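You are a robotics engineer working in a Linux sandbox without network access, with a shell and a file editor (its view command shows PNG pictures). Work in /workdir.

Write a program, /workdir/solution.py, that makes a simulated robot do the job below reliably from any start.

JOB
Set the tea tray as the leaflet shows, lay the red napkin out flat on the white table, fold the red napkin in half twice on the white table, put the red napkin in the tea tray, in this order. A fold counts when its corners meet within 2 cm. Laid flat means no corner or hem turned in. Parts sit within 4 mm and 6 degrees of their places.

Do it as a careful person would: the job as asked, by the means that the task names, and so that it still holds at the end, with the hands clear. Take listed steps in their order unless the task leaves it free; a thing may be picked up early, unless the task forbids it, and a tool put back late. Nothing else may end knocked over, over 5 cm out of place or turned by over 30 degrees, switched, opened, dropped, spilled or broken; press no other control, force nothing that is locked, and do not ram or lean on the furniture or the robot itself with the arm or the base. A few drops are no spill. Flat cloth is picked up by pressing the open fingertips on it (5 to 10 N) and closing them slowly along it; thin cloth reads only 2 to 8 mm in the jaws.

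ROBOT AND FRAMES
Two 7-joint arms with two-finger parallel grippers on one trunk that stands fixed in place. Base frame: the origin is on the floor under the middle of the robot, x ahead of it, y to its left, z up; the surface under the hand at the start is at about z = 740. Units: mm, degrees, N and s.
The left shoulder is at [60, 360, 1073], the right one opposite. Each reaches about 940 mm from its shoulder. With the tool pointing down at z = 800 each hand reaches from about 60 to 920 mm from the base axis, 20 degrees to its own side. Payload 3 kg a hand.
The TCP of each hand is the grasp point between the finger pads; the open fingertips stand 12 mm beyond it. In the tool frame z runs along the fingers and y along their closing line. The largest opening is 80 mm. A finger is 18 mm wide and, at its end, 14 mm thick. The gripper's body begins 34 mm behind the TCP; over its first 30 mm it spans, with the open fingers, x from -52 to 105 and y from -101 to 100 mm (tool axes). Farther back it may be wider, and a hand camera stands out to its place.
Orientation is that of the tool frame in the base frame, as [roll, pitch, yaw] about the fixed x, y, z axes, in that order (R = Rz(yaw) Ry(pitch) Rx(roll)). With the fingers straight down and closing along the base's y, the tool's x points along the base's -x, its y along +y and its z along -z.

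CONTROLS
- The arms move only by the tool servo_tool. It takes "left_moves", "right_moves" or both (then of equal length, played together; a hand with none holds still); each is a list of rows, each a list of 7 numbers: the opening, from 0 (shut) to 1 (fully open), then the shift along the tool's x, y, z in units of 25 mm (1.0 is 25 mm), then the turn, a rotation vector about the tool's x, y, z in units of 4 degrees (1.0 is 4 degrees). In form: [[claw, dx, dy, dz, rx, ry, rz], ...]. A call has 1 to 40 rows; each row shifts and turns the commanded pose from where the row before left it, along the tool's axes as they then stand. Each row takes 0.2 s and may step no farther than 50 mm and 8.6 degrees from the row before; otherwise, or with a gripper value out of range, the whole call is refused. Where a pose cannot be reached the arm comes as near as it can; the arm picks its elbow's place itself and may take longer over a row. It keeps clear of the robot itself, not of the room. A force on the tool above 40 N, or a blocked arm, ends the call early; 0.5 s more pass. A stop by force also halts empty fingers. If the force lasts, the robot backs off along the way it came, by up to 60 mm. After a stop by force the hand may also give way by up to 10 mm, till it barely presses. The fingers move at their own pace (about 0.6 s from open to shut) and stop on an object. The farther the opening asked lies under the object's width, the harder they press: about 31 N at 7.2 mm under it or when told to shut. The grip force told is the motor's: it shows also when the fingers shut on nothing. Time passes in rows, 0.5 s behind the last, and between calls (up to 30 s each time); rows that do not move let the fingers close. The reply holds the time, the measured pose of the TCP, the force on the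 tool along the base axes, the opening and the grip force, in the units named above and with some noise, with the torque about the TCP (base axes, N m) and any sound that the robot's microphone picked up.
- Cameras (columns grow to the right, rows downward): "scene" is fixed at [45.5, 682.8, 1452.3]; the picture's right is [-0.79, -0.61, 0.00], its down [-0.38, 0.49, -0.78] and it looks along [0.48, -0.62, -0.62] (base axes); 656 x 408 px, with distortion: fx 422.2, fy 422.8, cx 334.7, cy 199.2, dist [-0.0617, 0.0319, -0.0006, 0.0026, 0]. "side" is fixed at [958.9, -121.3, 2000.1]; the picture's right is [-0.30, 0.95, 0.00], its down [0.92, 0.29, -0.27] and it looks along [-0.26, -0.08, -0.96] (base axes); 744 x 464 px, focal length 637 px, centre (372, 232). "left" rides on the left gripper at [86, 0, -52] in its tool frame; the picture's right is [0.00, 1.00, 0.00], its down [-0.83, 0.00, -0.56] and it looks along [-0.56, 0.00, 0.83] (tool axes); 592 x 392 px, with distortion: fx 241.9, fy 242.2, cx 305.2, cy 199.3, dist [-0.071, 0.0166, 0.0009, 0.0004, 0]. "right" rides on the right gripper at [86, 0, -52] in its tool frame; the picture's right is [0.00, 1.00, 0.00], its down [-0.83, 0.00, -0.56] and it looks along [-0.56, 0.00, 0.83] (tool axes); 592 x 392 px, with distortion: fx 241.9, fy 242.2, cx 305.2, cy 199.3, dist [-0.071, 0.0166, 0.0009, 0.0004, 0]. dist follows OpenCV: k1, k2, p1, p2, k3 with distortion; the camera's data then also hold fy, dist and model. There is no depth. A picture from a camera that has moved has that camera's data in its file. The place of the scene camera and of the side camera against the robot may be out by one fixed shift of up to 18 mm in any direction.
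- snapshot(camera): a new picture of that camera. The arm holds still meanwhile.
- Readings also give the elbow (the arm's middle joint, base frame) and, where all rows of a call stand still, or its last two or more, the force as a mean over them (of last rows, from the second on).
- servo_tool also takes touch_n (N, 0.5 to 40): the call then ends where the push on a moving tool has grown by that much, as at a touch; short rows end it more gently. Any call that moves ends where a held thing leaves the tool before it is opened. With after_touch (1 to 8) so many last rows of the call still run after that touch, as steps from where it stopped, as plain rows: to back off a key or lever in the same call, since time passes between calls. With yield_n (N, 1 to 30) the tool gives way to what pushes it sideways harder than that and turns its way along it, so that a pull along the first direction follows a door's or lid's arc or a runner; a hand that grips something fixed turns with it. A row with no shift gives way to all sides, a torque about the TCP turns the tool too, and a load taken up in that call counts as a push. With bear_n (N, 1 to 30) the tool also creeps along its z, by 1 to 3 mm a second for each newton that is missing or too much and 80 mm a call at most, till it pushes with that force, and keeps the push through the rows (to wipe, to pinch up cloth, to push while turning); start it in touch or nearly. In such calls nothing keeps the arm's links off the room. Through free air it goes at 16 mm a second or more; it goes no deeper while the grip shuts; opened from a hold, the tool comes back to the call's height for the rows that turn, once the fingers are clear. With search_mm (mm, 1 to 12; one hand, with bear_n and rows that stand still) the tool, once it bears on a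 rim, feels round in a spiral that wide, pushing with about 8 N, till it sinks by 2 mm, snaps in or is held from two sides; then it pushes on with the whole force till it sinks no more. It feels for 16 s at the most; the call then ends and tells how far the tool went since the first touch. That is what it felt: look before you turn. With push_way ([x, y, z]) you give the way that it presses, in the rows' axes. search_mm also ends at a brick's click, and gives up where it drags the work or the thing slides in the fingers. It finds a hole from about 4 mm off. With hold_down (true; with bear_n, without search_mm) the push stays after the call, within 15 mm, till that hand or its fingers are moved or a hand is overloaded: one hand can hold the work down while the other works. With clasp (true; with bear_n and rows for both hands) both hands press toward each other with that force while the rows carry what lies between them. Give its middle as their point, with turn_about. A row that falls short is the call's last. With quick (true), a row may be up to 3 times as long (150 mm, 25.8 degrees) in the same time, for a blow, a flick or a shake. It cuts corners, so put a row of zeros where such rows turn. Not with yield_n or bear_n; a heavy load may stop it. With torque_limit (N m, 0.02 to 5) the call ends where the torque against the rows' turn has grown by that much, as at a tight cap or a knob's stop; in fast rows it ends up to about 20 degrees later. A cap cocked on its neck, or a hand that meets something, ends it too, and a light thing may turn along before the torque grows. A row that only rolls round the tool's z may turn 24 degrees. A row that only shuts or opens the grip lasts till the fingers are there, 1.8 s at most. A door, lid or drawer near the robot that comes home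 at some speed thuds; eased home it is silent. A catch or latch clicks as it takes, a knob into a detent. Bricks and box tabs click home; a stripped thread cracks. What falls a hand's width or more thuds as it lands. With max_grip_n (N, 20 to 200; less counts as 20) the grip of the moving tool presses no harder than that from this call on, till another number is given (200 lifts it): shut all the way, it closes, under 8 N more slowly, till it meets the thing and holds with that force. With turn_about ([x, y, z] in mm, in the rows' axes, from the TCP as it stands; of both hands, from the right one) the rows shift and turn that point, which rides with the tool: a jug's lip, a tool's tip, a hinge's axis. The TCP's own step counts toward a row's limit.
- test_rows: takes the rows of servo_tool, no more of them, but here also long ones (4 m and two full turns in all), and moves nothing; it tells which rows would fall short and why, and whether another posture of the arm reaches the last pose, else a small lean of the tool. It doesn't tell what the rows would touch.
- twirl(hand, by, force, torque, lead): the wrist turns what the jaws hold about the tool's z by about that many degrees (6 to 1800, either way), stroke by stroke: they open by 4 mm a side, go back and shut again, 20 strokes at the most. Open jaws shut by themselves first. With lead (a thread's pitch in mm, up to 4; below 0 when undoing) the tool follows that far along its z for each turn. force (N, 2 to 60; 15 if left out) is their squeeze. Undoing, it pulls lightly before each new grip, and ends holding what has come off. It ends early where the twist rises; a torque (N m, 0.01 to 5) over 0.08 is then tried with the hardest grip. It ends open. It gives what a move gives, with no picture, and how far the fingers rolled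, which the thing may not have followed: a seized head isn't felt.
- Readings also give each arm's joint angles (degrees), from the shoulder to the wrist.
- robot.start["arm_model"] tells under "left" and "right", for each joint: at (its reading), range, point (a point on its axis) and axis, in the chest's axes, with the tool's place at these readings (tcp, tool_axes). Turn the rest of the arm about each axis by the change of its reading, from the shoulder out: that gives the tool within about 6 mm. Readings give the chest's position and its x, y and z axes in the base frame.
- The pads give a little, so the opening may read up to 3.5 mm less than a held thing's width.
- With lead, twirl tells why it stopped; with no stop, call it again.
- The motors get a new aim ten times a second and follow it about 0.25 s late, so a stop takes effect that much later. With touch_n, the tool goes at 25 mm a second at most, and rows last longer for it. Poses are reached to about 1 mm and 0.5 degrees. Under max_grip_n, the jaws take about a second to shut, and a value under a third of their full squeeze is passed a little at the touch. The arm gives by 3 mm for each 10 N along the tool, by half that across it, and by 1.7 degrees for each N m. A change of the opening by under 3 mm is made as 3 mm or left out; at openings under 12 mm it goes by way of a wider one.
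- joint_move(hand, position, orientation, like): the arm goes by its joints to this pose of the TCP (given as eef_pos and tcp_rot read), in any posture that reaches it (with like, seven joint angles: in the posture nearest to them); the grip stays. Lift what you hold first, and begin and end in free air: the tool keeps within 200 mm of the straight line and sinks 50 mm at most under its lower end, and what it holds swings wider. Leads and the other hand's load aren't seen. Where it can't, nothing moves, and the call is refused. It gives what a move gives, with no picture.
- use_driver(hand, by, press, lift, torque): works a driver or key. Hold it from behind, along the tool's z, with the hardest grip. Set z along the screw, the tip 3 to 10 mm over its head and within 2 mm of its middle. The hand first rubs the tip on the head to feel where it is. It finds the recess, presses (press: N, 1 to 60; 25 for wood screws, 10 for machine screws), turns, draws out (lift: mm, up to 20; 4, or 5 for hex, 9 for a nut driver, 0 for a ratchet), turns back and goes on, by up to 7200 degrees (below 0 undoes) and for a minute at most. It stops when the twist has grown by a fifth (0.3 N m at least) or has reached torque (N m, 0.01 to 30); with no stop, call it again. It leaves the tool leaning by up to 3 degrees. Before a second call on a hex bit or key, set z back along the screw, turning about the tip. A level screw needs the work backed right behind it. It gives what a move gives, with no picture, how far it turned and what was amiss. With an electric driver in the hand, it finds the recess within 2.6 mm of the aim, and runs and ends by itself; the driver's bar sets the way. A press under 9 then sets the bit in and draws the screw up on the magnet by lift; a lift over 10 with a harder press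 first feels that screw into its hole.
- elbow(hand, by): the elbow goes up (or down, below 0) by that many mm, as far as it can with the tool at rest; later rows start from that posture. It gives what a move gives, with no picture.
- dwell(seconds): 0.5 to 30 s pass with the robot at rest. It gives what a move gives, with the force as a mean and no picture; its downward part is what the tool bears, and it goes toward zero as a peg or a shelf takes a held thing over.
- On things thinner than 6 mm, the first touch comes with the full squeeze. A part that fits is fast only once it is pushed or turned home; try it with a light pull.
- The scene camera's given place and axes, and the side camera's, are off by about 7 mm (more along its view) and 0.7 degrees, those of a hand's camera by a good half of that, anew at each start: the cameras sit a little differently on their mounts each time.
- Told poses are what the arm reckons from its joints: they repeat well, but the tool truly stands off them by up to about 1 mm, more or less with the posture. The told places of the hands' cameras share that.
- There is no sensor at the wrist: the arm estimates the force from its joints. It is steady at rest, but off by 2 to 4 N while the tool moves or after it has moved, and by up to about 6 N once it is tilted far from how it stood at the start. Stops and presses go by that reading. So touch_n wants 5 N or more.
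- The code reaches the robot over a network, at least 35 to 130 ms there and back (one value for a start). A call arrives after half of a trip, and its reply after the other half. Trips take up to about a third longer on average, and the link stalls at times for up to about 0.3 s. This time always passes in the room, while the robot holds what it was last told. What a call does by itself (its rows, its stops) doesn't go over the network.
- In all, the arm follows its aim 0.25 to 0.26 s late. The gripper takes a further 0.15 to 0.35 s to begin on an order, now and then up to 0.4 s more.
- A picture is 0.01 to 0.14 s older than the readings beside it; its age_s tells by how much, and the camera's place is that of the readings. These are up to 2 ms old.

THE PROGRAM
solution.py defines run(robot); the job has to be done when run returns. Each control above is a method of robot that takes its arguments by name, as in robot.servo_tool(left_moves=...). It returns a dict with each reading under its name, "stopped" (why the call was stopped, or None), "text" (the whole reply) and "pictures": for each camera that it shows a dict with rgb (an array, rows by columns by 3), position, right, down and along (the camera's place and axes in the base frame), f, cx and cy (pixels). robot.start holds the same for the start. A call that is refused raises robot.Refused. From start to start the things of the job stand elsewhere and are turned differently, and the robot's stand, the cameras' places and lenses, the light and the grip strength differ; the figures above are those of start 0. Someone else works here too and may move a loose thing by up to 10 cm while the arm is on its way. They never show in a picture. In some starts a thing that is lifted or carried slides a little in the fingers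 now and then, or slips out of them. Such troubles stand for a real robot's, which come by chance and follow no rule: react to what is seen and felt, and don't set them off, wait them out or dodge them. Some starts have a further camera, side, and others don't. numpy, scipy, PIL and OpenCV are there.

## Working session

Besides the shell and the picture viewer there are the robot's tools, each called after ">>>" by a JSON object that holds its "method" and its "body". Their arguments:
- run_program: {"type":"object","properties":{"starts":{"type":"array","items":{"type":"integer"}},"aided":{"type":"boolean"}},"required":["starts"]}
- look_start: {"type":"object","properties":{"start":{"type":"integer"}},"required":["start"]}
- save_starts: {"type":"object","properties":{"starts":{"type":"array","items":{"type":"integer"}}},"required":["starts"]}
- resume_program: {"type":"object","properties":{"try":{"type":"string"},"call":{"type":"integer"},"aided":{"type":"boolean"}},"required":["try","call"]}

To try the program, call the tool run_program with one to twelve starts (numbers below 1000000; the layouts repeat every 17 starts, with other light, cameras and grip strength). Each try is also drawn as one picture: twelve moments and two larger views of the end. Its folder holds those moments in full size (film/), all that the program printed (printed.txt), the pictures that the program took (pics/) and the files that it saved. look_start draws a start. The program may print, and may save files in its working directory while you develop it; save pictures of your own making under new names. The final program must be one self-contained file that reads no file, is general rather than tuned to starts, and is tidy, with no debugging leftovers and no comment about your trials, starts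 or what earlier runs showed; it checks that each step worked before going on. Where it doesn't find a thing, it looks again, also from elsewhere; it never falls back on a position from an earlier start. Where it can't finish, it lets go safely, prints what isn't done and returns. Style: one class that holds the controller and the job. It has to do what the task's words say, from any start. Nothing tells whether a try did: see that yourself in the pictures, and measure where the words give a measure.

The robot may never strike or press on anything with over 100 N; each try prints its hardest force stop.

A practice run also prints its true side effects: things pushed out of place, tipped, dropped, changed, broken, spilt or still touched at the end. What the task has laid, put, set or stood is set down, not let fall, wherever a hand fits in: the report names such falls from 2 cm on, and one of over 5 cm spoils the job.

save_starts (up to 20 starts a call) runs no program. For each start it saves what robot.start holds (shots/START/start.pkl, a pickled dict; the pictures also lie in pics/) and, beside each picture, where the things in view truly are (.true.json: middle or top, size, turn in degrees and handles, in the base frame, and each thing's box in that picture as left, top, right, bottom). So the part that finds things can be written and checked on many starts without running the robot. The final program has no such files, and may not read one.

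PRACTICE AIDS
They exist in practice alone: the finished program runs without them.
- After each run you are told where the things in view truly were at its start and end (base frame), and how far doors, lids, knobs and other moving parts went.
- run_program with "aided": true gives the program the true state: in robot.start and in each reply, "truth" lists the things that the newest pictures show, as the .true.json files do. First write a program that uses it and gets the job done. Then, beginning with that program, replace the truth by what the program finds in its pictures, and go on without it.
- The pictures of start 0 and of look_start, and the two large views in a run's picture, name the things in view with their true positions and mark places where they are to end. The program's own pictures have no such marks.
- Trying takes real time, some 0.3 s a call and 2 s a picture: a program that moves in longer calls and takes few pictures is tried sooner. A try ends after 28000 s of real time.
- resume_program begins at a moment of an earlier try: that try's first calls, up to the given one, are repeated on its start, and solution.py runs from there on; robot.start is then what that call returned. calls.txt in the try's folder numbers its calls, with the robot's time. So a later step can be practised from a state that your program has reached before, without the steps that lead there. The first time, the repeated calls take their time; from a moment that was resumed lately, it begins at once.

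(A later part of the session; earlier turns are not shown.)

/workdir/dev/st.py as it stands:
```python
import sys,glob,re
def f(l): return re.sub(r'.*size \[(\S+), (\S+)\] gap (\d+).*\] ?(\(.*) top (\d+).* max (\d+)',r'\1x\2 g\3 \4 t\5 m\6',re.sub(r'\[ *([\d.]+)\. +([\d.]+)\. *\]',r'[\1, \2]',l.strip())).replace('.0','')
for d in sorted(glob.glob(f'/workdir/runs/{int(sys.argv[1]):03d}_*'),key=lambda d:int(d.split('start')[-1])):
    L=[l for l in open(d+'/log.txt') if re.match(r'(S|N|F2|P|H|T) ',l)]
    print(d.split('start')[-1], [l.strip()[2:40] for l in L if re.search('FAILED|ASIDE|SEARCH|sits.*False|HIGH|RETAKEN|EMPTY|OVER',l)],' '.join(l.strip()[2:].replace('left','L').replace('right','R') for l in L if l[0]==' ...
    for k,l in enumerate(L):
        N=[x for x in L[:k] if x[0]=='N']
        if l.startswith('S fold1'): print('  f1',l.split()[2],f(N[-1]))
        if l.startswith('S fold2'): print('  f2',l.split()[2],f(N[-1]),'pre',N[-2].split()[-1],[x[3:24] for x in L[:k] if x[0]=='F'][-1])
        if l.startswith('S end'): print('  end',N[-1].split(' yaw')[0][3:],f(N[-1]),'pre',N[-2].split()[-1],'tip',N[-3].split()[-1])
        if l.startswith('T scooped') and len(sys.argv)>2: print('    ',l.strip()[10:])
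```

>>> {"method": "run_program", "body": {"starts": [55,56,57,58,59,60,61,63,64,65,66,67], "aided": true}}

```text
start 55: the program ran to its end; ended at 519 s after 254 calls; force stops 0; side effects: none; picture: runs/072_start55/film.png
truly, at the start (base frame, mm): tea glass middle [372.0, -89.0, 784.0], turned 69.0 degrees; tea infuser middle [379.0, -534.0, 776.0], turned -179.0 degrees; sugar pot middle [490.0, -608.0, 768.0], turned -135.0 degrees; sugar pot lid middle [388.0, -200.0, 756.0], turned 163.0 degrees; milk jug middle [329.0, -315.0, 774.0], turned 27.0 degrees; red napkin middle [588.0, 85.0, 744.0], its own corners [[623.0, 48.0, 741.0], [724.0, 243.0, 741.0], [551.0, 58.0, 741.0], [447.0, -65.0, 741.0]], 70% lying open; white table top [625.0, -217.0, 740.0], turned 90.0 degrees; tea tray top [575.0, -262.0, 747.0], turned -90.0 degrees; tea tray middle [575.0, -310.0, 750.0], turned -90.0 degrees; leaflet middle [846.0, -321.0, 873.0], turned -89.0 degrees
truly, at the end (base frame, mm): tea glass middle [663.0, -440.0, 791.0], turned 72.0 degrees; tea infuser middle [662.0, -440.0, 811.0], turned -180.0 degrees; sugar pot middle [576.0, -439.0, 775.0], turned -136.0 degrees; sugar pot lid middle [575.0, -439.0, 811.0], turned 148.0 degrees; milk jug middle [490.0, -439.0, 781.0], turned 28.0 degrees; red napkin middle [560.0, -247.0, 750.0], its own corners [[492.0, -164.0, 748.0], [491.0, -166.0, 748.0], [493.0, -181.0, 752.0], [497.0, -175.0, 747.0]], 27% lying open; white table top [625.0, -217.0, 740.0], turned 90.0 degrees; tea tray top [575.0, -262.0, 747.0], turned -90.0 degrees; pizza box right lid wing middle [390.0, 559.0, 741.0], turned to 0.0 degrees (shut 90.0, open 0.0); pizza box back wall middle [508.0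, 690.0, 741.0], turned to -0.0 degrees (shut 90.0, open 0.0); pizza box lid middle [508.0, 563.0, 741.0], turned to 0.0 degrees (shut 90.0, open 0.0); tea tray middle [575.0, -310.0, 750.0], turned -90.0 degrees; pizza box lid flap middle [508.0, 440.0, 741.0], turned to 0.0 degrees (shut 90.0, open 0.0); pizza box left back ear middle [635.0, 690.0, 741.0], turned to 0.0 degrees (shut 90.0, open 0.0); pizza box left lid wing middle [625.0, 559.0, 741.0], turned to 0.0 degrees (shut 90.0, open 0.0); pizza box left side middle [635.0, 822.0, 741.0], turned to 0.0 degrees (shut 90.0, open 0.0)
truly, parts that move: pizza box right lid wing turns from 90 (shut) to 0 (open) degrees: 0 at the start, 0 to 0 on the way, 0 at the end; pizza box lid turns from 90 (shut) to 0 (open) degrees: 0 at the start, 0 to 0 on the way, 0 at the end; pizza box lid flap turns from 90 (shut) to 0 (open) degrees: 0 at the start, 0 to 0 on the way, 0 at the end; pizza box left lid wing turns from 90 (shut) to 0 (open) degrees: 0 at the start, 0 to 0 on the way, 0 at the end; pizza box back wall turns from 90 (shut) to 0 (open) degrees: -0 at the start, -0 to -0 on the way, -0 at the end; pizza box left back ear turns from 90 (shut) to 0 (open) degrees: 0 at the start, 0 to 0 on the way, 0 at the end; pizza box left side turns from 90 (shut) to 0 (open) degrees: 0 at the start, 0 to 0 on the way, 0 at the end

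start 56: the program ran to its end; ended at 494 s after 232 calls; force stops 0; side effects: none; picture: runs/072_start56/film.png
truly, at the start (base frame, mm): tea glass middle [466.0, -47.0, 784.0], turned -137.0 degrees; tea infuser middle [492.0, -502.0, 776.0], turned -153.0 degrees; sugar pot middle [471.0, -365.0, 768.0], turned -169.0 degrees; sugar pot lid middle [452.0, -154.0, 756.0], turned -41.0 degrees; milk jug middle [461.0, -252.0, 774.0], turned 153.0 degrees; red napkin middle [624.0, 192.0, 744.0], its own corners [[663.0, 162.0, 741.0], [733.0, 370.0, 741.0], [591.0, 160.0, 741.0], [507.0, 21.0, 741.0]], 71% lying open; white table top [725.0, -167.0, 740.0], turned 90.0 degrees; tea tray top [675.0, -212.0, 747.0], turned -90.0 degrees; tea tray middle [675.0, -260.0, 750.0], turned -90.0 degrees; pizza box lid flap middle [608.0, 490.0, 741.0], turned to 0.0 degrees (shut 90.0, open 0.0)
truly, at the end (base frame, mm): tea glass middle [761.0, -390.0, 791.0], turned -137.0 degrees; tea infuser middle [761.0, -390.0, 811.0], turned -153.0 degrees; sugar pot middle [676.0, -391.0, 775.0], turned 147.0 degrees; sugar pot lid middle [676.0, -390.0, 811.0], turned 35.0 degrees; milk jug middle [590.0, -391.0, 781.0], turned 153.0 degrees; red napkin middle [682.0, -216.0, 757.0], its own corners [[594.0, -121.0, 748.0], [613.0, -140.0, 763.0], [753.0, -345.0, 748.0], [598.0, -128.0, 748.0]], 30% lying open; white table top [725.0, -167.0, 740.0], turned 90.0 degrees; tea tray top [675.0, -212.0, 747.0], turned -90.0 degrees; pizza box right lid wing middle [491.0, 609.0, 741.0], turned to 0.0 degrees (shut 90.0, open 0.0); pizza box lid middle [608.0, 612.0, 741.0], turned to 0.0 degrees (shut 90.0, open 0.0); pizza box back wall middle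 [608.0, 739.0, 741.0], turned to -0.0 degrees (shut 90.0, open 0.0); pizza box right side middle [481.0, 872.0, 741.0], turned to 0.0 degrees (shut 90.0, open 0.0); pizza box lid flap middle [608.0, 490.0, 741.0], turned to 0.0 degrees (shut 90.0, open 0.0); pizza box middle [608.0, 872.0, 741.0], turned 180.0 degrees
truly, parts that move: pizza box lid flap turns from 90 (shut) to 0 (open) degrees: 0 at the start, 0 to 0 on the way, 0 at the end; pizza box right lid wing turns from 90 (shut) to 0 (open) degrees: 0 at the start, 0 to 0 on the way, 0 at the end; pizza box lid turns from 90 (shut) to 0 (open) degrees: 0 at the start, 0 to 0 on the way, 0 at the end; pizza box back wall turns from 90 (shut) to 0 (open) degrees: -0 at the start, -0 to -0 on the way, -0 at the end; pizza box right side turns from 90 (shut) to 0 (open) degrees: 0 at the start, 0 to 0 on the way, 0 at the end; pizza box right back ear turns from 90 (shut) to 0 (open) degrees: 0 at the start, 0 to 0 on the way, 0 at the end; pizza box left lid wing turns from 90 (shut) to 0 (open) degrees: 0 at the start, 0 to 0 on the way, 0 at the end; pizza box left back ear turns from 90 (shut) to 0 (open) degrees: 0 at the start, 0 to 0 on the way, 0 at the end

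start 57: the program ran to its end; ended at 459 s after 223 calls; force stops 0; side effects: none; picture: runs/072_start57/film.png
truly, at the start (base frame, mm): tea glass middle [416.0, 10.0, 784.0], turned 124.0 degrees; tea infuser middle [437.0, -465.0, 776.0], turned 53.0 degrees; sugar pot middle [417.0, -356.0, 768.0], turned 29.0 degrees; sugar pot lid middle [424.0, -104.0, 756.0], turned 105.0 degrees; milk jug middle [437.0, -193.0, 774.0], turned 101.0 degrees; red napkin middle [546.0, 214.0, 744.0], its own corners [[584.0, 180.0, 741.0], [671.0, 381.0, 741.0], [512.0, 185.0, 741.0], [416.0, 53.0, 741.0]], 70% lying open; white table top [675.0, -117.0, 740.0], turned 90.0 degrees; tea tray top [625.0, -162.0, 747.0], turned -90.0 degrees; tea tray middle [625.0, -210.0, 750.0], turned -90.0 degrees
truly, at the end (base frame, mm): tea glass middle [711.0, -339.0, 791.0], turned 124.0 degrees; tea infuser middle [711.0, -339.0, 811.0], turned 53.0 degrees; sugar pot middle [626.0, -339.0, 775.0], turned 29.0 degrees; sugar pot lid middle [626.0, -338.0, 811.0], turned 165.0 degrees; milk jug middle [539.0, -339.0, 782.0], turned 102.0 degrees; red napkin middle [626.0, -171.0, 757.0], its own corners [[534.0, -69.0, 748.0], [549.0, -98.0, 756.0], [718.0, -312.0, 758.0], [556.0, -90.0, 747.0]], 32% lying open; white table top [675.0, -117.0, 740.0], turned 90.0 degrees; tea tray top [625.0, -162.0, 747.0], turned -90.0 degrees; pizza box right lid wing middle [440.0, 659.0, 741.0], turned to 0.0 degrees (shut 90.0, open 0.0); pizza box right back ear middle [431.0, 790.0, 741.0], turned to 0.0 degrees (shut 90.0, open 0.0); pizza box lid middle [558.0, 663.0, 741.0], turned to 0.0 degrees (shut 90.0, open 0.0); pizza box lid flap middle [558.0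, 540.0, 741.0], turned to 0.0 degrees (shut 90.0, open 0.0); pizza box back wall middle [558.0, 790.0, 741.0], turned to -0.0 degrees (shut 90.0, open 0.0); pizza box left lid wing middle [675.0, 659.0, 741.0], turned to 0.0 degrees (shut 90.0, open 0.0); pizza box right side middle [430.0, 922.0, 741.0], turned to 0.0 degrees (shut 90.0, open 0.0)
truly, parts that move: pizza box right lid wing turns from 90 (shut) to 0 (open) degrees: 0 at the start, 0 to 0 on the way, 0 at the end; pizza box right back ear turns from 90 (shut) to 0 (open) degrees: 0 at the start, 0 to 0 on the way, 0 at the end; pizza box lid turns from 90 (shut) to 0 (open) degrees: 0 at the start, 0 to 0 on the way, 0 at the end; pizza box lid flap turns from 90 (shut) to 0 (open) degrees: 0 at the start, 0 to 0 on the way, 0 at the end; pizza box back wall turns from 90 (shut) to 0 (open) degrees: -0 at the start, -0 to -0 on the way, -0 at the end; pizza box right side turns from 90 (shut) to 0 (open) degrees: 0 at the start, 0 to 0 on the way, 0 at the end; pizza box left lid wing turns from 90 (shut) to 0 (open) degrees: 0 at the start, 0 to 0 on the way, 0 at the end

start 58: the program ran to its end; ended at 478 s after 232 calls; force stops 0; side effects: none; picture: runs/072_start58/film.png
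truly, at the start (base frame, mm): tea glass middle [322.0, 116.0, 784.0], turned -125.0 degrees; tea infuser middle [422.0, -413.0, 776.0], turned 170.0 degrees; sugar pot middle [342.0, -216.0, 768.0], turned 89.0 degrees; sugar pot lid middle [290.0, 19.0, 756.0], turned -133.0 degrees; milk jug middle [325.0, -80.0, 774.0], turned 97.0 degrees; red napkin middle [442.0, 328.0, 744.0], its own corners [[479.0, 292.0, 741.0], [579.0, 487.0, 741.0], [405.0, 302.0, 741.0], [301.0, 179.0, 741.0]], 70% lying open; white table top [575.0, -17.0, 740.0], turned 90.0 degrees; tea tray top [525.0, -62.0, 747.0], turned -90.0 degrees; leaflet middle [782.0, -232.0, 873.0], turned -88.0 degrees; tea tray middle [525.0, -110.0, 750.0], turned -90.0 degrees
truly, at the end (base frame, mm): tea glass middle [612.0, -240.0, 791.0], turned -125.0 degrees; tea infuser middle [612.0, -239.0, 811.0], turned 175.0 degrees; sugar pot middle [525.0, -240.0, 775.0], turned -1.0 degrees; sugar pot lid middle [525.0, -240.0, 811.0], turned -88.0 degrees; milk jug middle [439.0, -240.0, 781.0], turned 97.0 degrees; red napkin middle [513.0, -52.0, 751.0], its own corners [[443.0, 22.0, 749.0], [440.0, 34.0, 748.0], [442.0, 26.0, 758.0], [452.0, 12.0, 748.0]], 28% lying open; white table top [575.0, -17.0, 740.0], turned 90.0 degrees; tea tray top [525.0, -62.0, 747.0], turned -90.0 degrees; pizza box lid flap middle [458.0, 640.0, 741.0], turned to 0.0 degrees (shut 90.0, open 0.0); pizza box right lid wing middle [340.0, 759.0, 741.0], turned to 0.0 degrees (shut 90.0, open 0.0); pizza box lid middle [458.0, 763.0, 741.0], turned to 0.0 degrees (shut 90.0, open 0.0); pizza box left lid wing middle [575.0, 759.0, 741.0], turned to 0.0 degrees (shut 90.0, open 0.0); pizza box back wall middle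 [458.0, 890.0, 741.0], turned to -0.0 degrees (shut 90.0, open 0.0); pizza box right back ear middle [331.0, 890.0, 741.0], turned to 0.0 degrees (shut 90.0, open 0.0); pizza box left back ear middle [585.0, 890.0, 741.0], turned to 0.0 degrees (shut 90.0, open 0.0)
truly, parts that move: pizza box lid flap turns from 90 (shut) to 0 (open) degrees: 0 at the start, 0 to 0 on the way, 0 at the end; pizza box right lid wing turns from 90 (shut) to 0 (open) degrees: 0 at the start, 0 to 0 on the way, 0 at the end; pizza box lid turns from 90 (shut) to 0 (open) degrees: 0 at the start, 0 to 0 on the way, 0 at the end; pizza box left lid wing turns from 90 (shut) to 0 (open) degrees: 0 at the start, 0 to 0 on the way, 0 at the end; pizza box back wall turns from 90 (shut) to 0 (open) degrees: -0 at the start, -0 to -0 on the way, -0 at the end; pizza box right back ear turns from 90 (shut) to 0 (open) degrees: 0 at the start, 0 to 0 on the way, 0 at the end; pizza box left back ear turns from 90 (shut) to 0 (open) degrees: 0 at the start, 0 to 0 on the way, 0 at the end

start 59: the program ran to its end; ended at 478 s after 233 calls; force stops 0; side effects: none; picture: runs/072_start59/film.png
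truly, at the start (base frame, mm): tea glass middle [434.0, -35.0, 784.0], turned 114.0 degrees; tea infuser middle [467.0, -451.0, 776.0], turned 146.0 degrees; sugar pot middle [435.0, -319.0, 768.0], turned 94.0 degrees; sugar pot lid middle [401.0, -123.0, 756.0], turned 78.0 degrees; milk jug middle [443.0, -208.0, 774.0], turned -90.0 degrees; red napkin middle [637.0, 171.0, 744.0], its own corners [[671.0, 133.0, 741.0], [777.0, 326.0, 741.0], [600.0, 146.0, 741.0], [492.0, 25.0, 741.0]], 70% lying open; white table top [675.0, -117.0, 740.0], turned 90.0 degrees; tea tray top [625.0, -162.0, 747.0], turned -90.0 degrees; tea tray middle [625.0, -210.0, 750.0], turned -90.0 degrees; leaflet middle [892.0, -188.0, 873.0], turned -89.0 degrees; pizza box lid flap middle [558.0, 540.0, 741.0], turned to 0.0 degrees (shut 90.0, open 0.0)
truly, at the end (base frame, mm): tea glass middle [712.0, -338.0, 791.0], turned 113.0 degrees; tea infuser middle [711.0, -339.0, 811.0], turned 146.0 degrees; sugar pot middle [624.0, -339.0, 775.0], turned 64.0 degrees; sugar pot lid middle [625.0, -339.0, 811.0], turned 123.0 degrees; milk jug middle [540.0, -340.0, 781.0], turned -90.0 degrees; red napkin middle [613.0, -151.0, 750.0], its own corners [[545.0, -70.0, 748.0], [542.0, -66.0, 750.0], [552.0, -79.0, 760.0], [551.0, -79.0, 748.0]], 27% lying open; white table top [675.0, -117.0, 740.0], turned 90.0 degrees; tea tray top [625.0, -162.0, 747.0], turned -90.0 degrees; pizza box right lid wing middle [440.0, 659.0, 741.0], turned to 0.0 degrees (shut 90.0, open 0.0); pizza box right back ear middle [431.0, 790.0, 741.0], turned to 0.0 degrees (shut 90.0, open 0.0); pizza box lid middle [558.0, 663.0, 741.0], turned to 0.0 degrees (shut 90.0, open 0.0); pizza box lid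 flap middle [558.0, 540.0, 741.0], turned to 0.0 degrees (shut 90.0, open 0.0); pizza box back wall middle [558.0, 790.0, 741.0], turned to -0.0 degrees (shut 90.0, open 0.0); pizza box left lid wing middle [675.0, 659.0, 741.0], turned to 0.0 degrees (shut 90.0, open 0.0); pizza box right side middle [430.0, 922.0, 741.0], turned to 0.0 degrees (shut 90.0, open 0.0)
truly, parts that move: pizza box lid flap turns from 90 (shut) to 0 (open) degrees: 0 at the start, 0 to 0 on the way, 0 at the end; pizza box lid turns from 90 (shut) to 0 (open) degrees: 0 at the start, 0 to 0 on the way, 0 at the end; pizza box back wall turns from 90 (shut) to 0 (open) degrees: -0 at the start, -0 to -0 on the way, -0 at the end; pizza box left lid wing turns from 90 (shut) to 0 (open) degrees: 0 at the start, 0 to 0 on the way, 0 at the end; pizza box right lid wing turns from 90 (shut) to 0 (open) degrees: 0 at the start, 0 to 0 on the way, 0 at the end; pizza box right back ear turns from 90 (shut) to 0 (open) degrees: 0 at the start, 0 to 0 on the way, 0 at the end; pizza box right side turns from 90 (shut) to 0 (open) degrees: 0 at the start, 0 to 0 on the way, 0 at the end

start 60: the program ran to its end; ended at 485 s after 231 calls; force stops 0; side effects: none; picture: runs/072_start60/film.png
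truly, at the start (base frame, mm): tea glass middle [511.0, -114.0, 784.0], turned -93.0 degrees; tea infuser middle [504.0, -400.0, 776.0], turned 177.0 degrees; sugar pot middle [654.0, -578.0, 768.0], turned -51.0 degrees; sugar pot lid middle [539.0, -194.0, 756.0], turned 80.0 degrees; milk jug middle [540.0, -300.0, 774.0], turned 167.0 degrees; red napkin middle [666.0, 147.0, 744.0], its own corners [[705.0, 116.0, 741.0], [780.0, 322.0, 741.0], [633.0, 117.0, 741.0], [545.0, -21.0, 741.0]], 70% lying open; white table top [775.0, -217.0, 740.0], turned 90.0 degrees; tea tray top [725.0, -262.0, 747.0], turned -90.0 degrees; tea tray middle [725.0, -310.0, 750.0], turned -90.0 degrees
truly, at the end (base frame, mm): tea glass middle [812.0, -439.0, 791.0], turned -93.0 degrees; tea infuser middle [812.0, -438.0, 811.0], turned 180.0 degrees; sugar pot middle [726.0, -439.0, 775.0], turned -52.0 degrees; sugar pot lid middle [726.0, -438.0, 811.0], turned 125.0 degrees; milk jug middle [639.0, -439.0, 781.0], turned 167.0 degrees; red napkin middle [716.0, -248.0, 750.0], its own corners [[650.0, -177.0, 748.0], [641.0, -167.0, 748.0], [649.0, -176.0, 758.0], [654.0, -182.0, 748.0]], 26% lying open; white table top [775.0, -217.0, 740.0], turned 90.0 degrees; tea tray top [725.0, -262.0, 747.0], turned -90.0 degrees; pizza box right back ear middle [531.0, 690.0, 741.0], turned to 0.0 degrees (shut 90.0, open 0.0); pizza box right lid wing middle [540.0, 559.0, 741.0], turned to 0.0 degrees (shut 90.0, open 0.0); pizza box back wall middle [658.0, 690.0, 741.0], turned to -0.0 degrees (shut 90.0, open 0.0); pizza box lid middle [658.0, 563.0, 741.0], turned to 0.0 degrees (shut 90.0, open 0.0)
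truly, parts that move: pizza box right lid wing turns from 90 (shut) to 0 (open) degrees: 0 at the start, 0 to 0 on the way, 0 at the end; pizza box back wall turns from 90 (shut) to 0 (open) degrees: -0 at the start, -0 to -0 on the way, -0 at the end; pizza box lid turns from 90 (shut) to 0 (open) degrees: 0 at the start, 0 to 0 on the way, 0 at the end; pizza box lid flap turns from 90 (shut) to 0 (open) degrees: 0 at the start, 0 to 0 on the way, 0 at the end; pizza box left lid wing turns from 90 (shut) to 0 (open) degrees: 0 at the start, 0 to 0 on the way, 0 at the end; pizza box left back ear turns from 90 (shut) to 0 (open) degrees: 0 at the start, 0 to 0 on the way, 0 at the end; pizza box right back ear turns from 90 (shut) to 0 (open) degrees: 0 at the start, 0 to 0 on the way, 0 at the end

start 61: the program ran to its end; ended at 491 s after 229 calls; force stops 0; side effects: none; picture: runs/072_start61/film.png
truly, at the start (base frame, mm): tea glass middle [419.0, 82.0, 784.0], turned -104.0 degrees; tea infuser middle [539.0, -454.0, 776.0], turned 56.0 degrees; sugar pot middle [481.0, -341.0, 768.0], turned 2.0 degrees; sugar pot lid middle [477.0, -38.0, 756.0], turned 53.0 degrees; milk jug middle [488.0, -256.0, 774.0], turned -174.0 degrees; red napkin middle [611.0, 226.0, 744.0], its own corners [[643.0, 188.0, 741.0], [757.0, 375.0, 741.0], [572.0, 202.0, 741.0], [460.0, 85.0, 741.0]], 72% lying open; white table top [725.0, -117.0, 740.0], turned 90.0 degrees; tea tray top [675.0, -162.0, 747.0], turned -90.0 degrees; tea tray middle [675.0, -210.0, 750.0], turned -90.0 degrees; pizza box lid flap middle [608.0, 540.0, 741.0], turned to 0.0 degrees (shut 90.0, open 0.0)
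truly, at the end (base frame, mm): tea glass middle [762.0, -340.0, 791.0], turned -104.0 degrees; tea infuser middle [763.0, -340.0, 811.0], turned 57.0 degrees; sugar pot middle [674.0, -339.0, 775.0], turned -43.0 degrees; sugar pot lid middle [673.0, -339.0, 811.0], turned 54.0 degrees; milk jug middle [588.0, -339.0, 781.0], turned -175.0 degrees; red napkin middle [664.0, -151.0, 750.0], its own corners [[597.0, -72.0, 748.0], [592.0, -69.0, 749.0], [595.0, -75.0, 758.0], [599.0, -81.0, 748.0]], 28% lying open; white table top [725.0, -117.0, 740.0], turned 90.0 degrees; tea tray top [675.0, -162.0, 747.0], turned -90.0 degrees; pizza box right lid wing middle [491.0, 659.0, 741.0], turned to 0.0 degrees (shut 90.0, open 0.0); pizza box lid middle [608.0, 662.0, 741.0], turned to 0.0 degrees (shut 90.0, open 0.0); pizza box lid flap middle [608.0, 540.0, 741.0], turned to 0.0 degrees (shut 90.0, open 0.0); pizza box back wall middle [608.0, 789.0, 741.0], turned to -0.0 degrees (shut 90.0, open 0.0)
truly, parts that move: pizza box lid flap turns from 90 (shut) to 0 (open) degrees: 0 at the start, 0 to 0 on the way, 0 at the end; pizza box right lid wing turns from 90 (shut) to 0 (open) degrees: 0 at the start, 0 to 0 on the way, 0 at the end; pizza box lid turns from 90 (shut) to 0 (open) degrees: 0 at the start, 0 to 0 on the way, 0 at the end; pizza box right back ear turns from 90 (shut) to 0 (open) degrees: 0 at the start, 0 to 0 on the way, 0 at the end; pizza box right side turns from 90 (shut) to 0 (open) degrees: 0 at the start, 0 to 0 on the way, 0 at the end; pizza box left lid wing turns from 90 (shut) to 0 (open) degrees: 0 at the start, 0 to 0 on the way, 0 at the end; pizza box back wall turns from 90 (shut) to 0 (open) degrees: -0 at the start, -0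 to -0 on the way, -0 at the end

start 63: the program ran to its end; ended at 449 s after 221 calls; force stops 0; side effects: none; picture: runs/072_start63/film.png
truly, at the start (base frame, mm): tea glass middle [501.0, -24.0, 784.0], turned 87.0 degrees; tea infuser middle [470.0, -502.0, 776.0], turned -30.0 degrees; sugar pot middle [419.0, -335.0, 768.0], turned 45.0 degrees; sugar pot lid middle [414.0, -101.0, 756.0], turned 109.0 degrees; milk jug middle [423.0, -228.0, 774.0], turned 96.0 degrees; red napkin middle [651.0, 157.0, 744.0], its own corners [[678.0, 114.0, 741.0], [816.0, 285.0, 741.0], [609.0, 138.0, 741.0], [481.0, 39.0, 741.0]], 70% lying open; white table top [675.0, -167.0, 740.0], turned 90.0 degrees; tea tray top [625.0, -212.0, 747.0], turned -90.0 degrees; tea tray middle [625.0, -260.0, 750.0], turned -90.0 degrees; leaflet middle [874.0, -157.0, 873.0], turned -90.0 degrees
truly, at the end (base frame, mm): tea glass middle [710.0, -389.0, 791.0], turned 88.0 degrees; tea infuser middle [710.0, -388.0, 811.0], turned -30.0 degrees; sugar pot middle [625.0, -390.0, 775.0], turned 15.0 degrees; sugar pot lid middle [624.0, -390.0, 811.0], turned 154.0 degrees; milk jug middle [538.0, -389.0, 781.0], turned 96.0 degrees; red napkin middle [623.0, -220.0, 757.0], its own corners [[537.0, -114.0, 748.0], [551.0, -143.0, 752.0], [703.0, -305.0, 777.0], [558.0, -135.0, 747.0]], 29% lying open; white table top [675.0, -167.0, 740.0], turned 90.0 degrees; tea tray top [625.0, -212.0, 747.0], turned -90.0 degrees; pizza box right lid wing middle [441.0, 609.0, 741.0], turned to 0.0 degrees (shut 90.0, open 0.0); pizza box lid middle [558.0, 612.0, 741.0], turned to 0.0 degrees (shut 90.0, open 0.0); pizza box back wall middle [558.0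, 739.0, 741.0], turned to -0.0 degrees (shut 90.0, open 0.0); pizza box lid flap middle [558.0, 490.0, 741.0], turned to 0.0 degrees (shut 90.0, open 0.0); pizza box left lid wing middle [675.0, 609.0, 741.0], turned to 0.0 degrees (shut 90.0, open 0.0); tea tray middle [625.0, -260.0, 750.0], turned -90.0 degrees; pizza box left back ear middle [685.0, 740.0, 741.0], turned to 0.0 degrees (shut 90.0, open 0.0)
truly, parts that move: pizza box right lid wing turns from 90 (shut) to 0 (open) degrees: 0 at the start, 0 to 0 on the way, 0 at the end; pizza box lid turns from 90 (shut) to 0 (open) degrees: 0 at the start, 0 to 0 on the way, 0 at the end; pizza box lid flap turns from 90 (shut) to 0 (open) degrees: 0 at the start, 0 to 0 on the way, 0 at the end; pizza box left lid wing turns from 90 (shut) to 0 (open) degrees: 0 at the start, 0 to 0 on the way, 0 at the end; pizza box left back ear turns from 90 (shut) to 0 (open) degrees: 0 at the start, 0 to 0 on the way, 0 at the end; pizza box back wall turns from 90 (shut) to 0 (open) degrees: -0 at the start, -0 to -0 on the way, -0 at the end

start 64: the program ran to its end; ended at 506 s after 244 calls; force stops 0; side effects: none; picture: runs/072_start64/film.png
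truly, at the start (base frame, mm): tea glass middle [483.0, 22.0, 784.0], turned 166.0 degrees; tea infuser middle [519.0, -437.0, 776.0], turned -164.0 degrees; sugar pot middle [536.0, -322.0, 768.0], turned 90.0 degrees; sugar pot lid middle [519.0, -148.0, 756.0], turned 93.0 degrees; milk jug middle [498.0, -230.0, 774.0], turned 91.0 degrees; red napkin middle [716.0, 169.0, 744.0], its own corners [[741.0, 126.0, 741.0], [888.0, 288.0, 741.0], [674.0, 153.0, 741.0], [541.0, 59.0, 741.0]], 71% lying open; white table top [775.0, -167.0, 740.0], turned 90.0 degrees; tea tray top [725.0, -212.0, 747.0], turned -90.0 degrees; tea tray middle [725.0, -260.0, 750.0], turned -90.0 degrees
truly, at the end (base frame, mm): tea glass middle [812.0, -389.0, 791.0], turned 165.0 degrees; tea infuser middle [812.0, -390.0, 811.0], turned -165.0 degrees; sugar pot middle [726.0, -390.0, 775.0], turned 30.0 degrees; sugar pot lid middle [725.0, -389.0, 811.0], turned 86.0 degrees; milk jug middle [639.0, -389.0, 781.0], turned 91.0 degrees; red napkin middle [711.0, -204.0, 750.0], its own corners [[645.0, -126.0, 748.0], [642.0, -121.0, 749.0], [646.0, -129.0, 753.0], [650.0, -133.0, 748.0]], 27% lying open; white table top [775.0, -167.0, 740.0], turned 90.0 degrees; tea tray top [725.0, -212.0, 747.0], turned -90.0 degrees; pizza box right lid wing middle [541.0, 609.0, 741.0], turned to 0.0 degrees (shut 90.0, open 0.0); pizza box right back ear middle [531.0, 740.0, 741.0], turned to 0.0 degrees (shut 90.0, open 0.0); pizza box right side middle [531.0, 872.0, 741.0], turned to 0.0 degrees (shut 90.0, open 0.0); pizza box lid middle [658.0, 612.0, 741.0], turned to 0.0 degrees (shut 90.0, open 0.0); pizza box back wall middle [658.0, 739.0, 741.0], turned to -0.0 degrees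 (shut 90.0, open 0.0); pizza box lid flap middle [658.0, 490.0, 741.0], turned to 0.0 degrees (shut 90.0, open 0.0)
truly, parts that move: pizza box right lid wing turns from 90 (shut) to 0 (open) degrees: 0 at the start, 0 to 0 on the way, 0 at the end; pizza box right back ear turns from 90 (shut) to 0 (open) degrees: 0 at the start, 0 to 0 on the way, 0 at the end; pizza box right side turns from 90 (shut) to 0 (open) degrees: 0 at the start, 0 to 0 on the way, 0 at the end; pizza box lid turns from 90 (shut) to 0 (open) degrees: 0 at the start, 0 to 0 on the way, 0 at the end; pizza box back wall turns from 90 (shut) to 0 (open) degrees: -0 at the start, -0 to -0 on the way, -0 at the end; pizza box lid flap turns from 90 (shut) to 0 (open) degrees: 0 at the start, 0 to 0 on the way, 0 at the end; pizza box left lid wing turns from 90 (shut) to 0 (open) degrees: 0 at the start, 0 to 0 on the way, 0 at the end; pizza box left back ear turns from 90 (shut) to 0 (open) degrees: 0 at the start, 0 to 0 on the way, 0 at the end

start 65: the program crashed; ended at 362 s after 180 calls; force stops 1, the hardest at 49 N; side effects: none; picture: runs/072_start65/film.png
truly, at the start (base frame, mm): tea glass middle [481.0, 67.0, 784.0], turned -71.0 degrees; tea infuser middle [461.0, -375.0, 776.0], turned 50.0 degrees; sugar pot middle [489.0, -244.0, 768.0], turned -4.0 degrees; sugar pot lid middle [465.0, -39.0, 756.0], turned 179.0 degrees; milk jug middle [492.0, -153.0, 774.0], turned -2.0 degrees; red napkin middle [675.0, 262.0, 744.0], its own corners [[701.0, 219.0, 741.0], [841.0, 388.0, 741.0], [633.0, 244.0, 741.0], [504.0, 146.0, 741.0]], 70% lying open; white table top [725.0, -67.0, 740.0], turned 90.0 degrees; tea tray top [675.0, -112.0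, 747.0], turned -90.0 degrees; tea tray middle [675.0, -160.0, 750.0], turned -90.0 degrees
truly, at the end (base frame, mm): tea glass middle [763.0, -289.0, 791.0], turned -71.0 degrees; tea infuser middle [762.0, -290.0, 811.0], turned 50.0 degrees; sugar pot middle [676.0, -290.0, 775.0], turned -50.0 degrees; sugar pot lid middle [675.0, -290.0, 811.0], turned -135.0 degrees; milk jug middle [589.0, -290.0, 781.0], turned -1.0 degrees; red napkin middle [535.0, 125.0, 741.0], its own corners [[696.0, 203.0, 742.0], [384.0, 200.0, 739.0], [383.0, 195.0, 727.0], [688.0, 197.0, 741.0]], 51% lying open; white table top [725.0, -67.0, 740.0], turned 90.0 degrees; tea tray top [675.0, -112.0, 747.0], turned -90.0 degrees; tea tray middle [675.0, -160.0, 750.0], turned -90.0 degrees
truly, parts that move: pizza box right lid wing turns from 90 (shut) to 0 (open) degrees: 0 at the start, 0 to 0 on the way, 0 at the end; pizza box right back ear turns from 90 (shut) to 0 (open) degrees: 0 at the start, 0 to 0 on the way, 0 at the end; pizza box lid flap turns from 90 (shut) to 0 (open) degrees: 0 at the start, 0 to 0 on the way, 0 at the end; pizza box lid turns from 90 (shut) to 0 (open) degrees: 0 at the start, 0 to 0 on the way, 0 at the end; pizza box back wall turns from 90 (shut) to 0 (open) degrees: -0 at the start, -0 to -0 on the way, -0 at the end; pizza box left lid wing turns from 90 (shut) to 0 (open) degrees: 0 at the start, 0 to 0 on the way, 0 at the end
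Traceback (most recent call last):
  File "solution.py", line 1134, in run
    f(); s.note(tag)
    ~^^
  File "solution.py", line 1007, in fold_twice
    self.second_fold(hand, strip)
    ~~~~~~~~~~~~~~~~^^^^^^^^^^^^^
  File "solution.py", line 1092, in second_fold
    s.C=[]; s.keep(); super().second_fold(hand,strip); s.keep(); log('F2 drawn %.1f depth %.1f n %d'%s.dbg[:3],'goal',s.dbg[3],'ends',s.end_of(strip,-1),s.end_of(strip,1))
                                                                                                     ^^^^^
AttributeError: 'Dev' object has no attribute 'dbg'

start 66: the program ran to its end; ended at 466 s after 228 calls; force stops 0; side effects: none; picture: runs/072_start66/film.png
truly, at the start (base frame, mm): tea glass middle [387.0, 93.0, 784.0], turned 110.0 degrees; tea infuser middle [482.0, -530.0, 776.0], turned -104.0 degrees; sugar pot middle [420.0, -278.0, 768.0], turned 53.0 degrees; sugar pot lid middle [415.0, -66.0, 756.0], turned 69.0 degrees; milk jug middle [424.0, -181.0, 774.0], turned 98.0 degrees; red napkin middle [605.0, 247.0, 744.0], its own corners [[632.0, 204.0, 741.0], [772.0, 373.0, 741.0], [563.0, 229.0, 741.0], [435.0, 131.0, 741.0]], 71% lying open; white table top [675.0, -117.0, 740.0], turned 90.0 degrees; tea tray top [625.0, -162.0, 747.0], turned -90.0 degrees; tea tray middle [625.0, -210.0, 750.0], turned -90.0 degrees; leaflet middle [895.0, -180.0, 873.0], turned -88.0 degrees; pizza box lid flap middle [558.0, 540.0, 741.0], turned to 0.0 degrees (shut 90.0, open 0.0)
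truly, at the end (base frame, mm): tea glass middle [712.0, -337.0, 791.0], turned 111.0 degrees; tea infuser middle [712.0, -337.0, 811.0], turned -99.0 degrees; sugar pot middle [625.0, -339.0, 775.0], turned 0.0 degrees; sugar pot lid middle [625.0, -338.0, 811.0], turned 129.0 degrees; milk jug middle [539.0, -338.0, 781.0], turned 102.0 degrees; red napkin middle [613.0, -146.0, 750.0], its own corners [[539.0, -77.0, 749.0], [537.0, -69.0, 748.0], [538.0, -74.0, 753.0], [543.0, -81.0, 748.0]], 26% lying open; white table top [675.0, -117.0, 740.0], turned 90.0 degrees; tea tray top [625.0, -162.0, 747.0], turned -90.0 degrees; pizza box right lid wing middle [440.0, 659.0, 741.0], turned to 0.0 degrees (shut 90.0, open 0.0); pizza box right back ear middle [431.0, 790.0, 741.0], turned to 0.0 degrees (shut 90.0, open 0.0); pizza box lid middle [558.0, 663.0, 741.0], turned to 0.0 degrees (shut 90.0, open 0.0); pizza box lid flap middle [558.0, 540.0, 741.0], turned to 0.0 degrees (shut 90.0, open 0.0); pizza box back wall middle [558.0, 790.0, 741.0], turned to -0.0 degrees (shut 90.0, open 0.0); pizza box left lid wing middle [675.0, 659.0, 741.0], turned to 0.0 degrees (shut 90.0, open 0.0); pizza box right side middle [430.0, 922.0, 741.0], turned to 0.0 degrees (shut 90.0, open 0.0)
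truly, parts that move: pizza box lid flap turns from 90 (shut) to 0 (open) degrees: 0 at the start, 0 to 0 on the way, 0 at the end; pizza box right lid wing turns from 90 (shut) to 0 (open) degrees: 0 at the start, 0 to 0 on the way, 0 at the end; pizza box right back ear turns from 90 (shut) to 0 (open) degrees: 0 at the start, 0 to 0 on the way, 0 at the end; pizza box lid turns from 90 (shut) to 0 (open) degrees: 0 at the start, 0 to 0 on the way, 0 at the end; pizza box back wall turns from 90 (shut) to 0 (open) degrees: -0 at the start, -0 to -0 on the way, -0 at the end; pizza box left lid wing turns from 90 (shut) to 0 (open) degrees: 0 at the start, 0 to 0 on the way, 0 at the end; pizza box right side turns from 90 (shut) to 0 (open) degrees: 0 at the start, 0 to 0 on the way, 0 at the end; pizza box left back ear turns from 90 (shut) to 0 (open) degrees: 0 at the start, 0 to 0 on the way, 0 at the end

start 67: the program ran to its end; ended at 455 s after 214 calls; force stops 0; side effects: none; picture: runs/072_start67/film.png
truly, at the start (base frame, mm): tea glass middle [406.0, 2.0, 784.0], turned 94.0 degrees; tea infuser middle [416.0, -468.0, 776.0], turned -29.0 degrees; sugar pot middle [425.0, -294.0, 768.0], turned 115.0 degrees; sugar pot lid middle [407.0, -94.0, 756.0], turned 47.0 degrees; milk jug middle [382.0, -188.0, 774.0], turned -86.0 degrees; red napkin middle [613.0, 210.0, 744.0], its own corners [[648.0, 173.0, 741.0], [750.0, 368.0, 741.0], [577.0, 184.0, 741.0], [471.0, 61.0, 741.0]], 71% lying open; white table top [675.0, -117.0, 740.0], turned 90.0 degrees; tea tray top [625.0, -162.0, 747.0], turned -90.0 degrees; tea tray middle [625.0, -210.0, 750.0], turned -90.0 degrees
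truly, at the end (base frame, mm): tea glass middle [712.0, -339.0, 791.0], turned 94.0 degrees; tea infuser middle [713.0, -339.0, 811.0], turned -30.0 degrees; sugar pot middle [625.0, -339.0, 775.0], turned 56.0 degrees; sugar pot lid middle [624.0, -338.0, 811.0], turned 137.0 degrees; milk jug middle [539.0, -340.0, 781.0], turned -86.0 degrees; red napkin middle [608.0, -150.0, 751.0], its own corners [[541.0, -77.0, 749.0], [537.0, -64.0, 748.0], [545.0, -72.0, 757.0], [546.0, -80.0, 748.0]], 27% lying open; white table top [675.0, -117.0, 740.0], turned 90.0 degrees; tea tray top [625.0, -162.0, 747.0], turned -90.0 degrees; pizza box right lid wing middle [440.0, 659.0, 741.0], turned to 0.0 degrees (shut 90.0, open 0.0); pizza box right back ear middle [431.0, 790.0, 741.0], turned to 0.0 degrees (shut 90.0, open 0.0); pizza box lid middle [558.0, 663.0, 741.0], turned to 0.0 degrees (shut 90.0, open 0.0); pizza box lid flap middle [558.0, 540.0, 741.0], turned to 0.0 degrees (shut 90.0, open 0.0); pizza box back wall middle [558.0, 790.0, 741.0], turned to -0.0 degrees (shut 90.0, open 0.0); pizza box left lid wing middle [675.0, 659.0, 741.0], turned to 0.0 degrees (shut 90.0, open 0.0)
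truly, parts that move: pizza box right lid wing turns from 90 (shut) to 0 (open) degrees: 0 at the start, 0 to 0 on the way, 0 at the end; pizza box right back ear turns from 90 (shut) to 0 (open) degrees: 0 at the start, 0 to 0 on the way, 0 at the end; pizza box lid turns from 90 (shut) to 0 (open) degrees: 0 at the start, 0 to 0 on the way, 0 at the end; pizza box lid flap turns from 90 (shut) to 0 (open) degrees: 0 at the start, 0 to 0 on the way, 0 at the end; pizza box back wall turns from 90 (shut) to 0 (open) degrees: -0 at the start, -0 to -0 on the way, -0 at the end; pizza box left lid wing turns from 90 (shut) to 0 (open) degrees: 0 at the start, 0 to 0 on the way, 0 at the end; pizza box left back ear turns from 90 (shut) to 0 (open) degrees: 0 at the start, 0 to 0 on the way, 0 at the end
```

```bash
cd /workdir && python3 dev/st.py 72 x
```

```text
55 ['ASIDE sugar pot lid', 'ASIDE milk jug'] L 1.9 R 1.9 R 1.9 R 2.9
  f1 187 159x326 g9 (-1,-312,2) (0,0,2) (-6,11,1) (-5,-304,1) t754 m323
     right open 1.9 lean 32 (-62,29,18) (-48,34,-12)
  f2 221 166x165 g11 (-4,-1,2) (0,0,3) (-16,-2,7) (-12,-4,1) t765 m17 pre 31 drawn 22.5 depth 46.0
     right open 2.9 lean 32 (-2,0,24) (-2,-1,32) (9,-1,20) (0,0,12)
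  end [-7. 59.] 168x169 g8 (1,2,8) (0,0,8) (2,-15,12) (6,-9,7) t763 m17 pre 17 tip 17
56 [] L 1.9 R 2.1 R 1.9 R 2.7
  f1 165 160x326 g9 (-1,-313,2) (0,0,2) (-5,9,1) (-6,-305,1) t754 m322
     right open 1.9 lean 32 (-54,41,-10) (-72,38,-35)
  f2 199 208x194 g40 (60,18,2) (0,0,35) (-87,52,1) (53,13,1) t775 m151 pre 151 drawn 19.5 depth 44.3
     right open 2.7 lean 32 (-3,0,24) (1,0,3) (-1,0,15)
  end [16. 30.] 165x250 g57 (-19,19,8) (0,0,23) (140,-205,8) (-15,12,8) t792 m275 pre 275 tip 153
57 [] L 2.0 R 2.0 R 1.7 R 2.6
  f1 156 159x324 g9 (-13,-312,2) (0,0,2) (-5,10,1) (-17,-304,1) t755 m322
     right open 1.7 lean 32 (-68,30,11) (-76,40,-17)
  f2 190 240x192 g48 (28,11,2) (0,0,3) (-167,36,4) (20,5,1) t776 m197 pre 196 drawn 3.3 depth 27.1 
     right open 2.6 lean 32 (-9,1,16) (15,0,13) (1,1,2)
  end [14. 21.] 164x286 g60 (-15,29,8) (0,0,16) (169,-214,18) (7,8,7) t787 m305 pre 302 tip 217
58 [] L 2.1 R 1.8 R 2.3 R 2.6
  f1 162 160x322 g9 (-25,-312,2) (0,0,2) (-4,10,1) (-33,-303,1) t755 m323
     right open 2.3 lean 28 (-72,29,12) (-53,41,-14)
  f2 197 173x164 g13 (-13,-1,2) (0,0,1) (-5,-2,9) (-21,-9,1) t760 m23 pre 23 drawn 12.0 depth 34.5
     right open 2.6 lean 23 (5,0,15) (-3,10,27) (0,0,30) (5,0,0)
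  end [-6. 61.] 169x170 g8 (3,-12,9) (0,0,8) (2,-8,18) (12,-22,8) t769 m25 pre 26 tip 23
59 [] L 2.1 R 2.1 R 2.4 R 3.0
  f1 166 161x324 g10 (-8,-314,2) (0,0,2) (-5,10,1) (-14,-305,1) t754 m324
     right open 2.4 lean 32 (-71,28,12) (-54,40,-10)
  f2 200 169x164 g11 (-6,-2,2) (0,0,2) (-5,-1,12) (-15,-8,1) t759 m17 pre 17 drawn 13.5 depth 37.6
     right open 3.0 lean 32 (-1,0,23) (-2,-3,33) (0,-1,9) (2,0,10)
  end [-7. 60.] 168x167 g7 (3,-4,8) (0,0,10) (10,-13,20) (9,-13,8) t764 m19 pre 22 tip 17
60 [] L 2.0 R 2.0 L 2.3 R 2.7
  f1 164 159x322 g9 (-8,-312,5) (0,0,2) (-5,9,1) (-12,-304,2) t755 m321
     left open 2.3 lean 32 (68,-37,6) (55,-41,-10)
  f2 196 176x164 g17 (-11,-9,1) (0,0,1) (-5,-3,9) (-18,-14,1) t763 m23 pre 23 drawn 13.5 depth 37.0
     right open 2.7 lean 32 (0,0,12) (-1,0,32) (-1,0,7) (1,0,2)
  end [-4. 64.] 170x168 g8 (9,-10,8) (0,0,8) (8,-9,18) (13,-15,8) t767 m20 pre 19 tip 22
61 [] L 2.3 R 2.3 L 2.7 R 3.0
  f1 162 161x324 g10 (-20,-312,1) (0,0,2) (-6,10,1) (-24,-303,1) t755 m322
     left open 2.7 lean 32 (64,-33,7) (45,-38,-5)
  f2 194 174x164 g14 (-6,-7,1) (0,0,1) (-5,-6,14) (-14,-12,1) t760 m18 pre 18 drawn 13.5 depth 37.1
     right open 3.0 lean 32 (-2,0,18) (-2,1,30) (0,0,28) (1,0,5)
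  end [-6. 61.] 171x166 g10 (5,-3,8) (0,0,9) (3,-6,18) (7,-12,8) t765 m14 pre 15 tip 19
63 [] L 2.0 R 2.0 R 1.7 R 2.7
  f1 154 160x326 g11 (-17,-313,2) (0,0,2) (-6,9,1) (-22,-304,1) t755 m322
     right open 1.7 lean 32 (-59,36,12) (-77,44,-30)
  f2 188 240x160 g50 (28,10,2) (0,0,3) (-212,-13,16) (20,5,1) t776 m242 pre 242 drawn 28.5 depth 52.6
     right open 2.7 lean 32 (-5,1,33) (12,0,13) (-2,0,3)
  end [ 5. 45.] 162x226 g32 (-14,29,8) (0,0,12) (152,-162,37) (7,8,7) t800 m255 pre 251 tip 229
64 ['TAKE FAILED sugar pot lid'] L 2.0 R 2.0 L 2.4 R 3.0
  f1 177 160x324 g10 (-8,-313,1) (0,0,2) (-8,9,1) (-13,-304,1) t755 m322
     left open 2.4 lean 32 (64,-30,12) (44,-36,0)
  f2 209 167x164 g9 (-8,-4,1) (0,0,2) (-7,-5,11) (-18,-9,1) t759 m20 pre 20 drawn 13.5 depth 37.1
     right open 3.0 lean 32 (2,0,18) (1,1,31) (3,-1,23) (6,0,4)
  end [-10.  57.] 170x166 g11 (3,-5,8) (0,0,9) (4,-8,13) (8,-12,8) t766 m14 pre 14 tip 19
65 ['left 80.0  EMPTY'] L 2.1 R 2.1 L 80.0  EMPTY
  f1 162 160x323 g8 (-15,-312,2) (0,0,2) (-5,9,1) (-20,-304,1) t754 m321
     left open 80.0 lean 31 (76,-52,9) (68,-59,-2)
66 ['CARRY FAILED sugar pot'] L 2.2 R 2.2 R 2.2 R 3.0
  f1 161 159x321 g9 (-1,-311,2) (0,0,2) (-6,10,1) (-6,-305,1) t755 m321
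     right open 2.2 lean 32 (-67,33,7) (-53,42,-6)
  f2 195 165x165 g11 (-10,-2,2) (0,0,2) (-2,-3,8) (-16,-7,1) t758 m17 pre 17 drawn 13.5 depth 37.2
     right open 3.0 lean 32 (3,0,17) (-2,8,18) (0,0,31) (4,0,12)
  end [-6. 66.] 170x167 g8 (2,-8,9) (0,0,8) (1,-5,13) (6,-12,8) t766 m13 pre 13 tip 17
67 [] L 2.2 R 2.2 R 2.7 R 3.0
  f1 147 162x320 g9 (4,-311,2) (0,0,2) (-7,8,1) (0,-307,1) t754 m319
     right open 2.7 lean 32 (-62,38,2) (-49,42,-10)
  f2 181 166x164 g9 (-13,-3,2) (0,0,1) (-2,-2,8) (-18,-7,1) t759 m19 pre 19 drawn 15.0 depth 39.7
     right open 3.0 lean 32 (4,0,18) (-3,11,25) (-4,-1,11) (4,0,10)
  end [-12.  61.] 171x169 g10 (4,-13,9) (0,0,8) (8,-8,17) (9,-16,8) t769 m18 pre 19 tip 19
```

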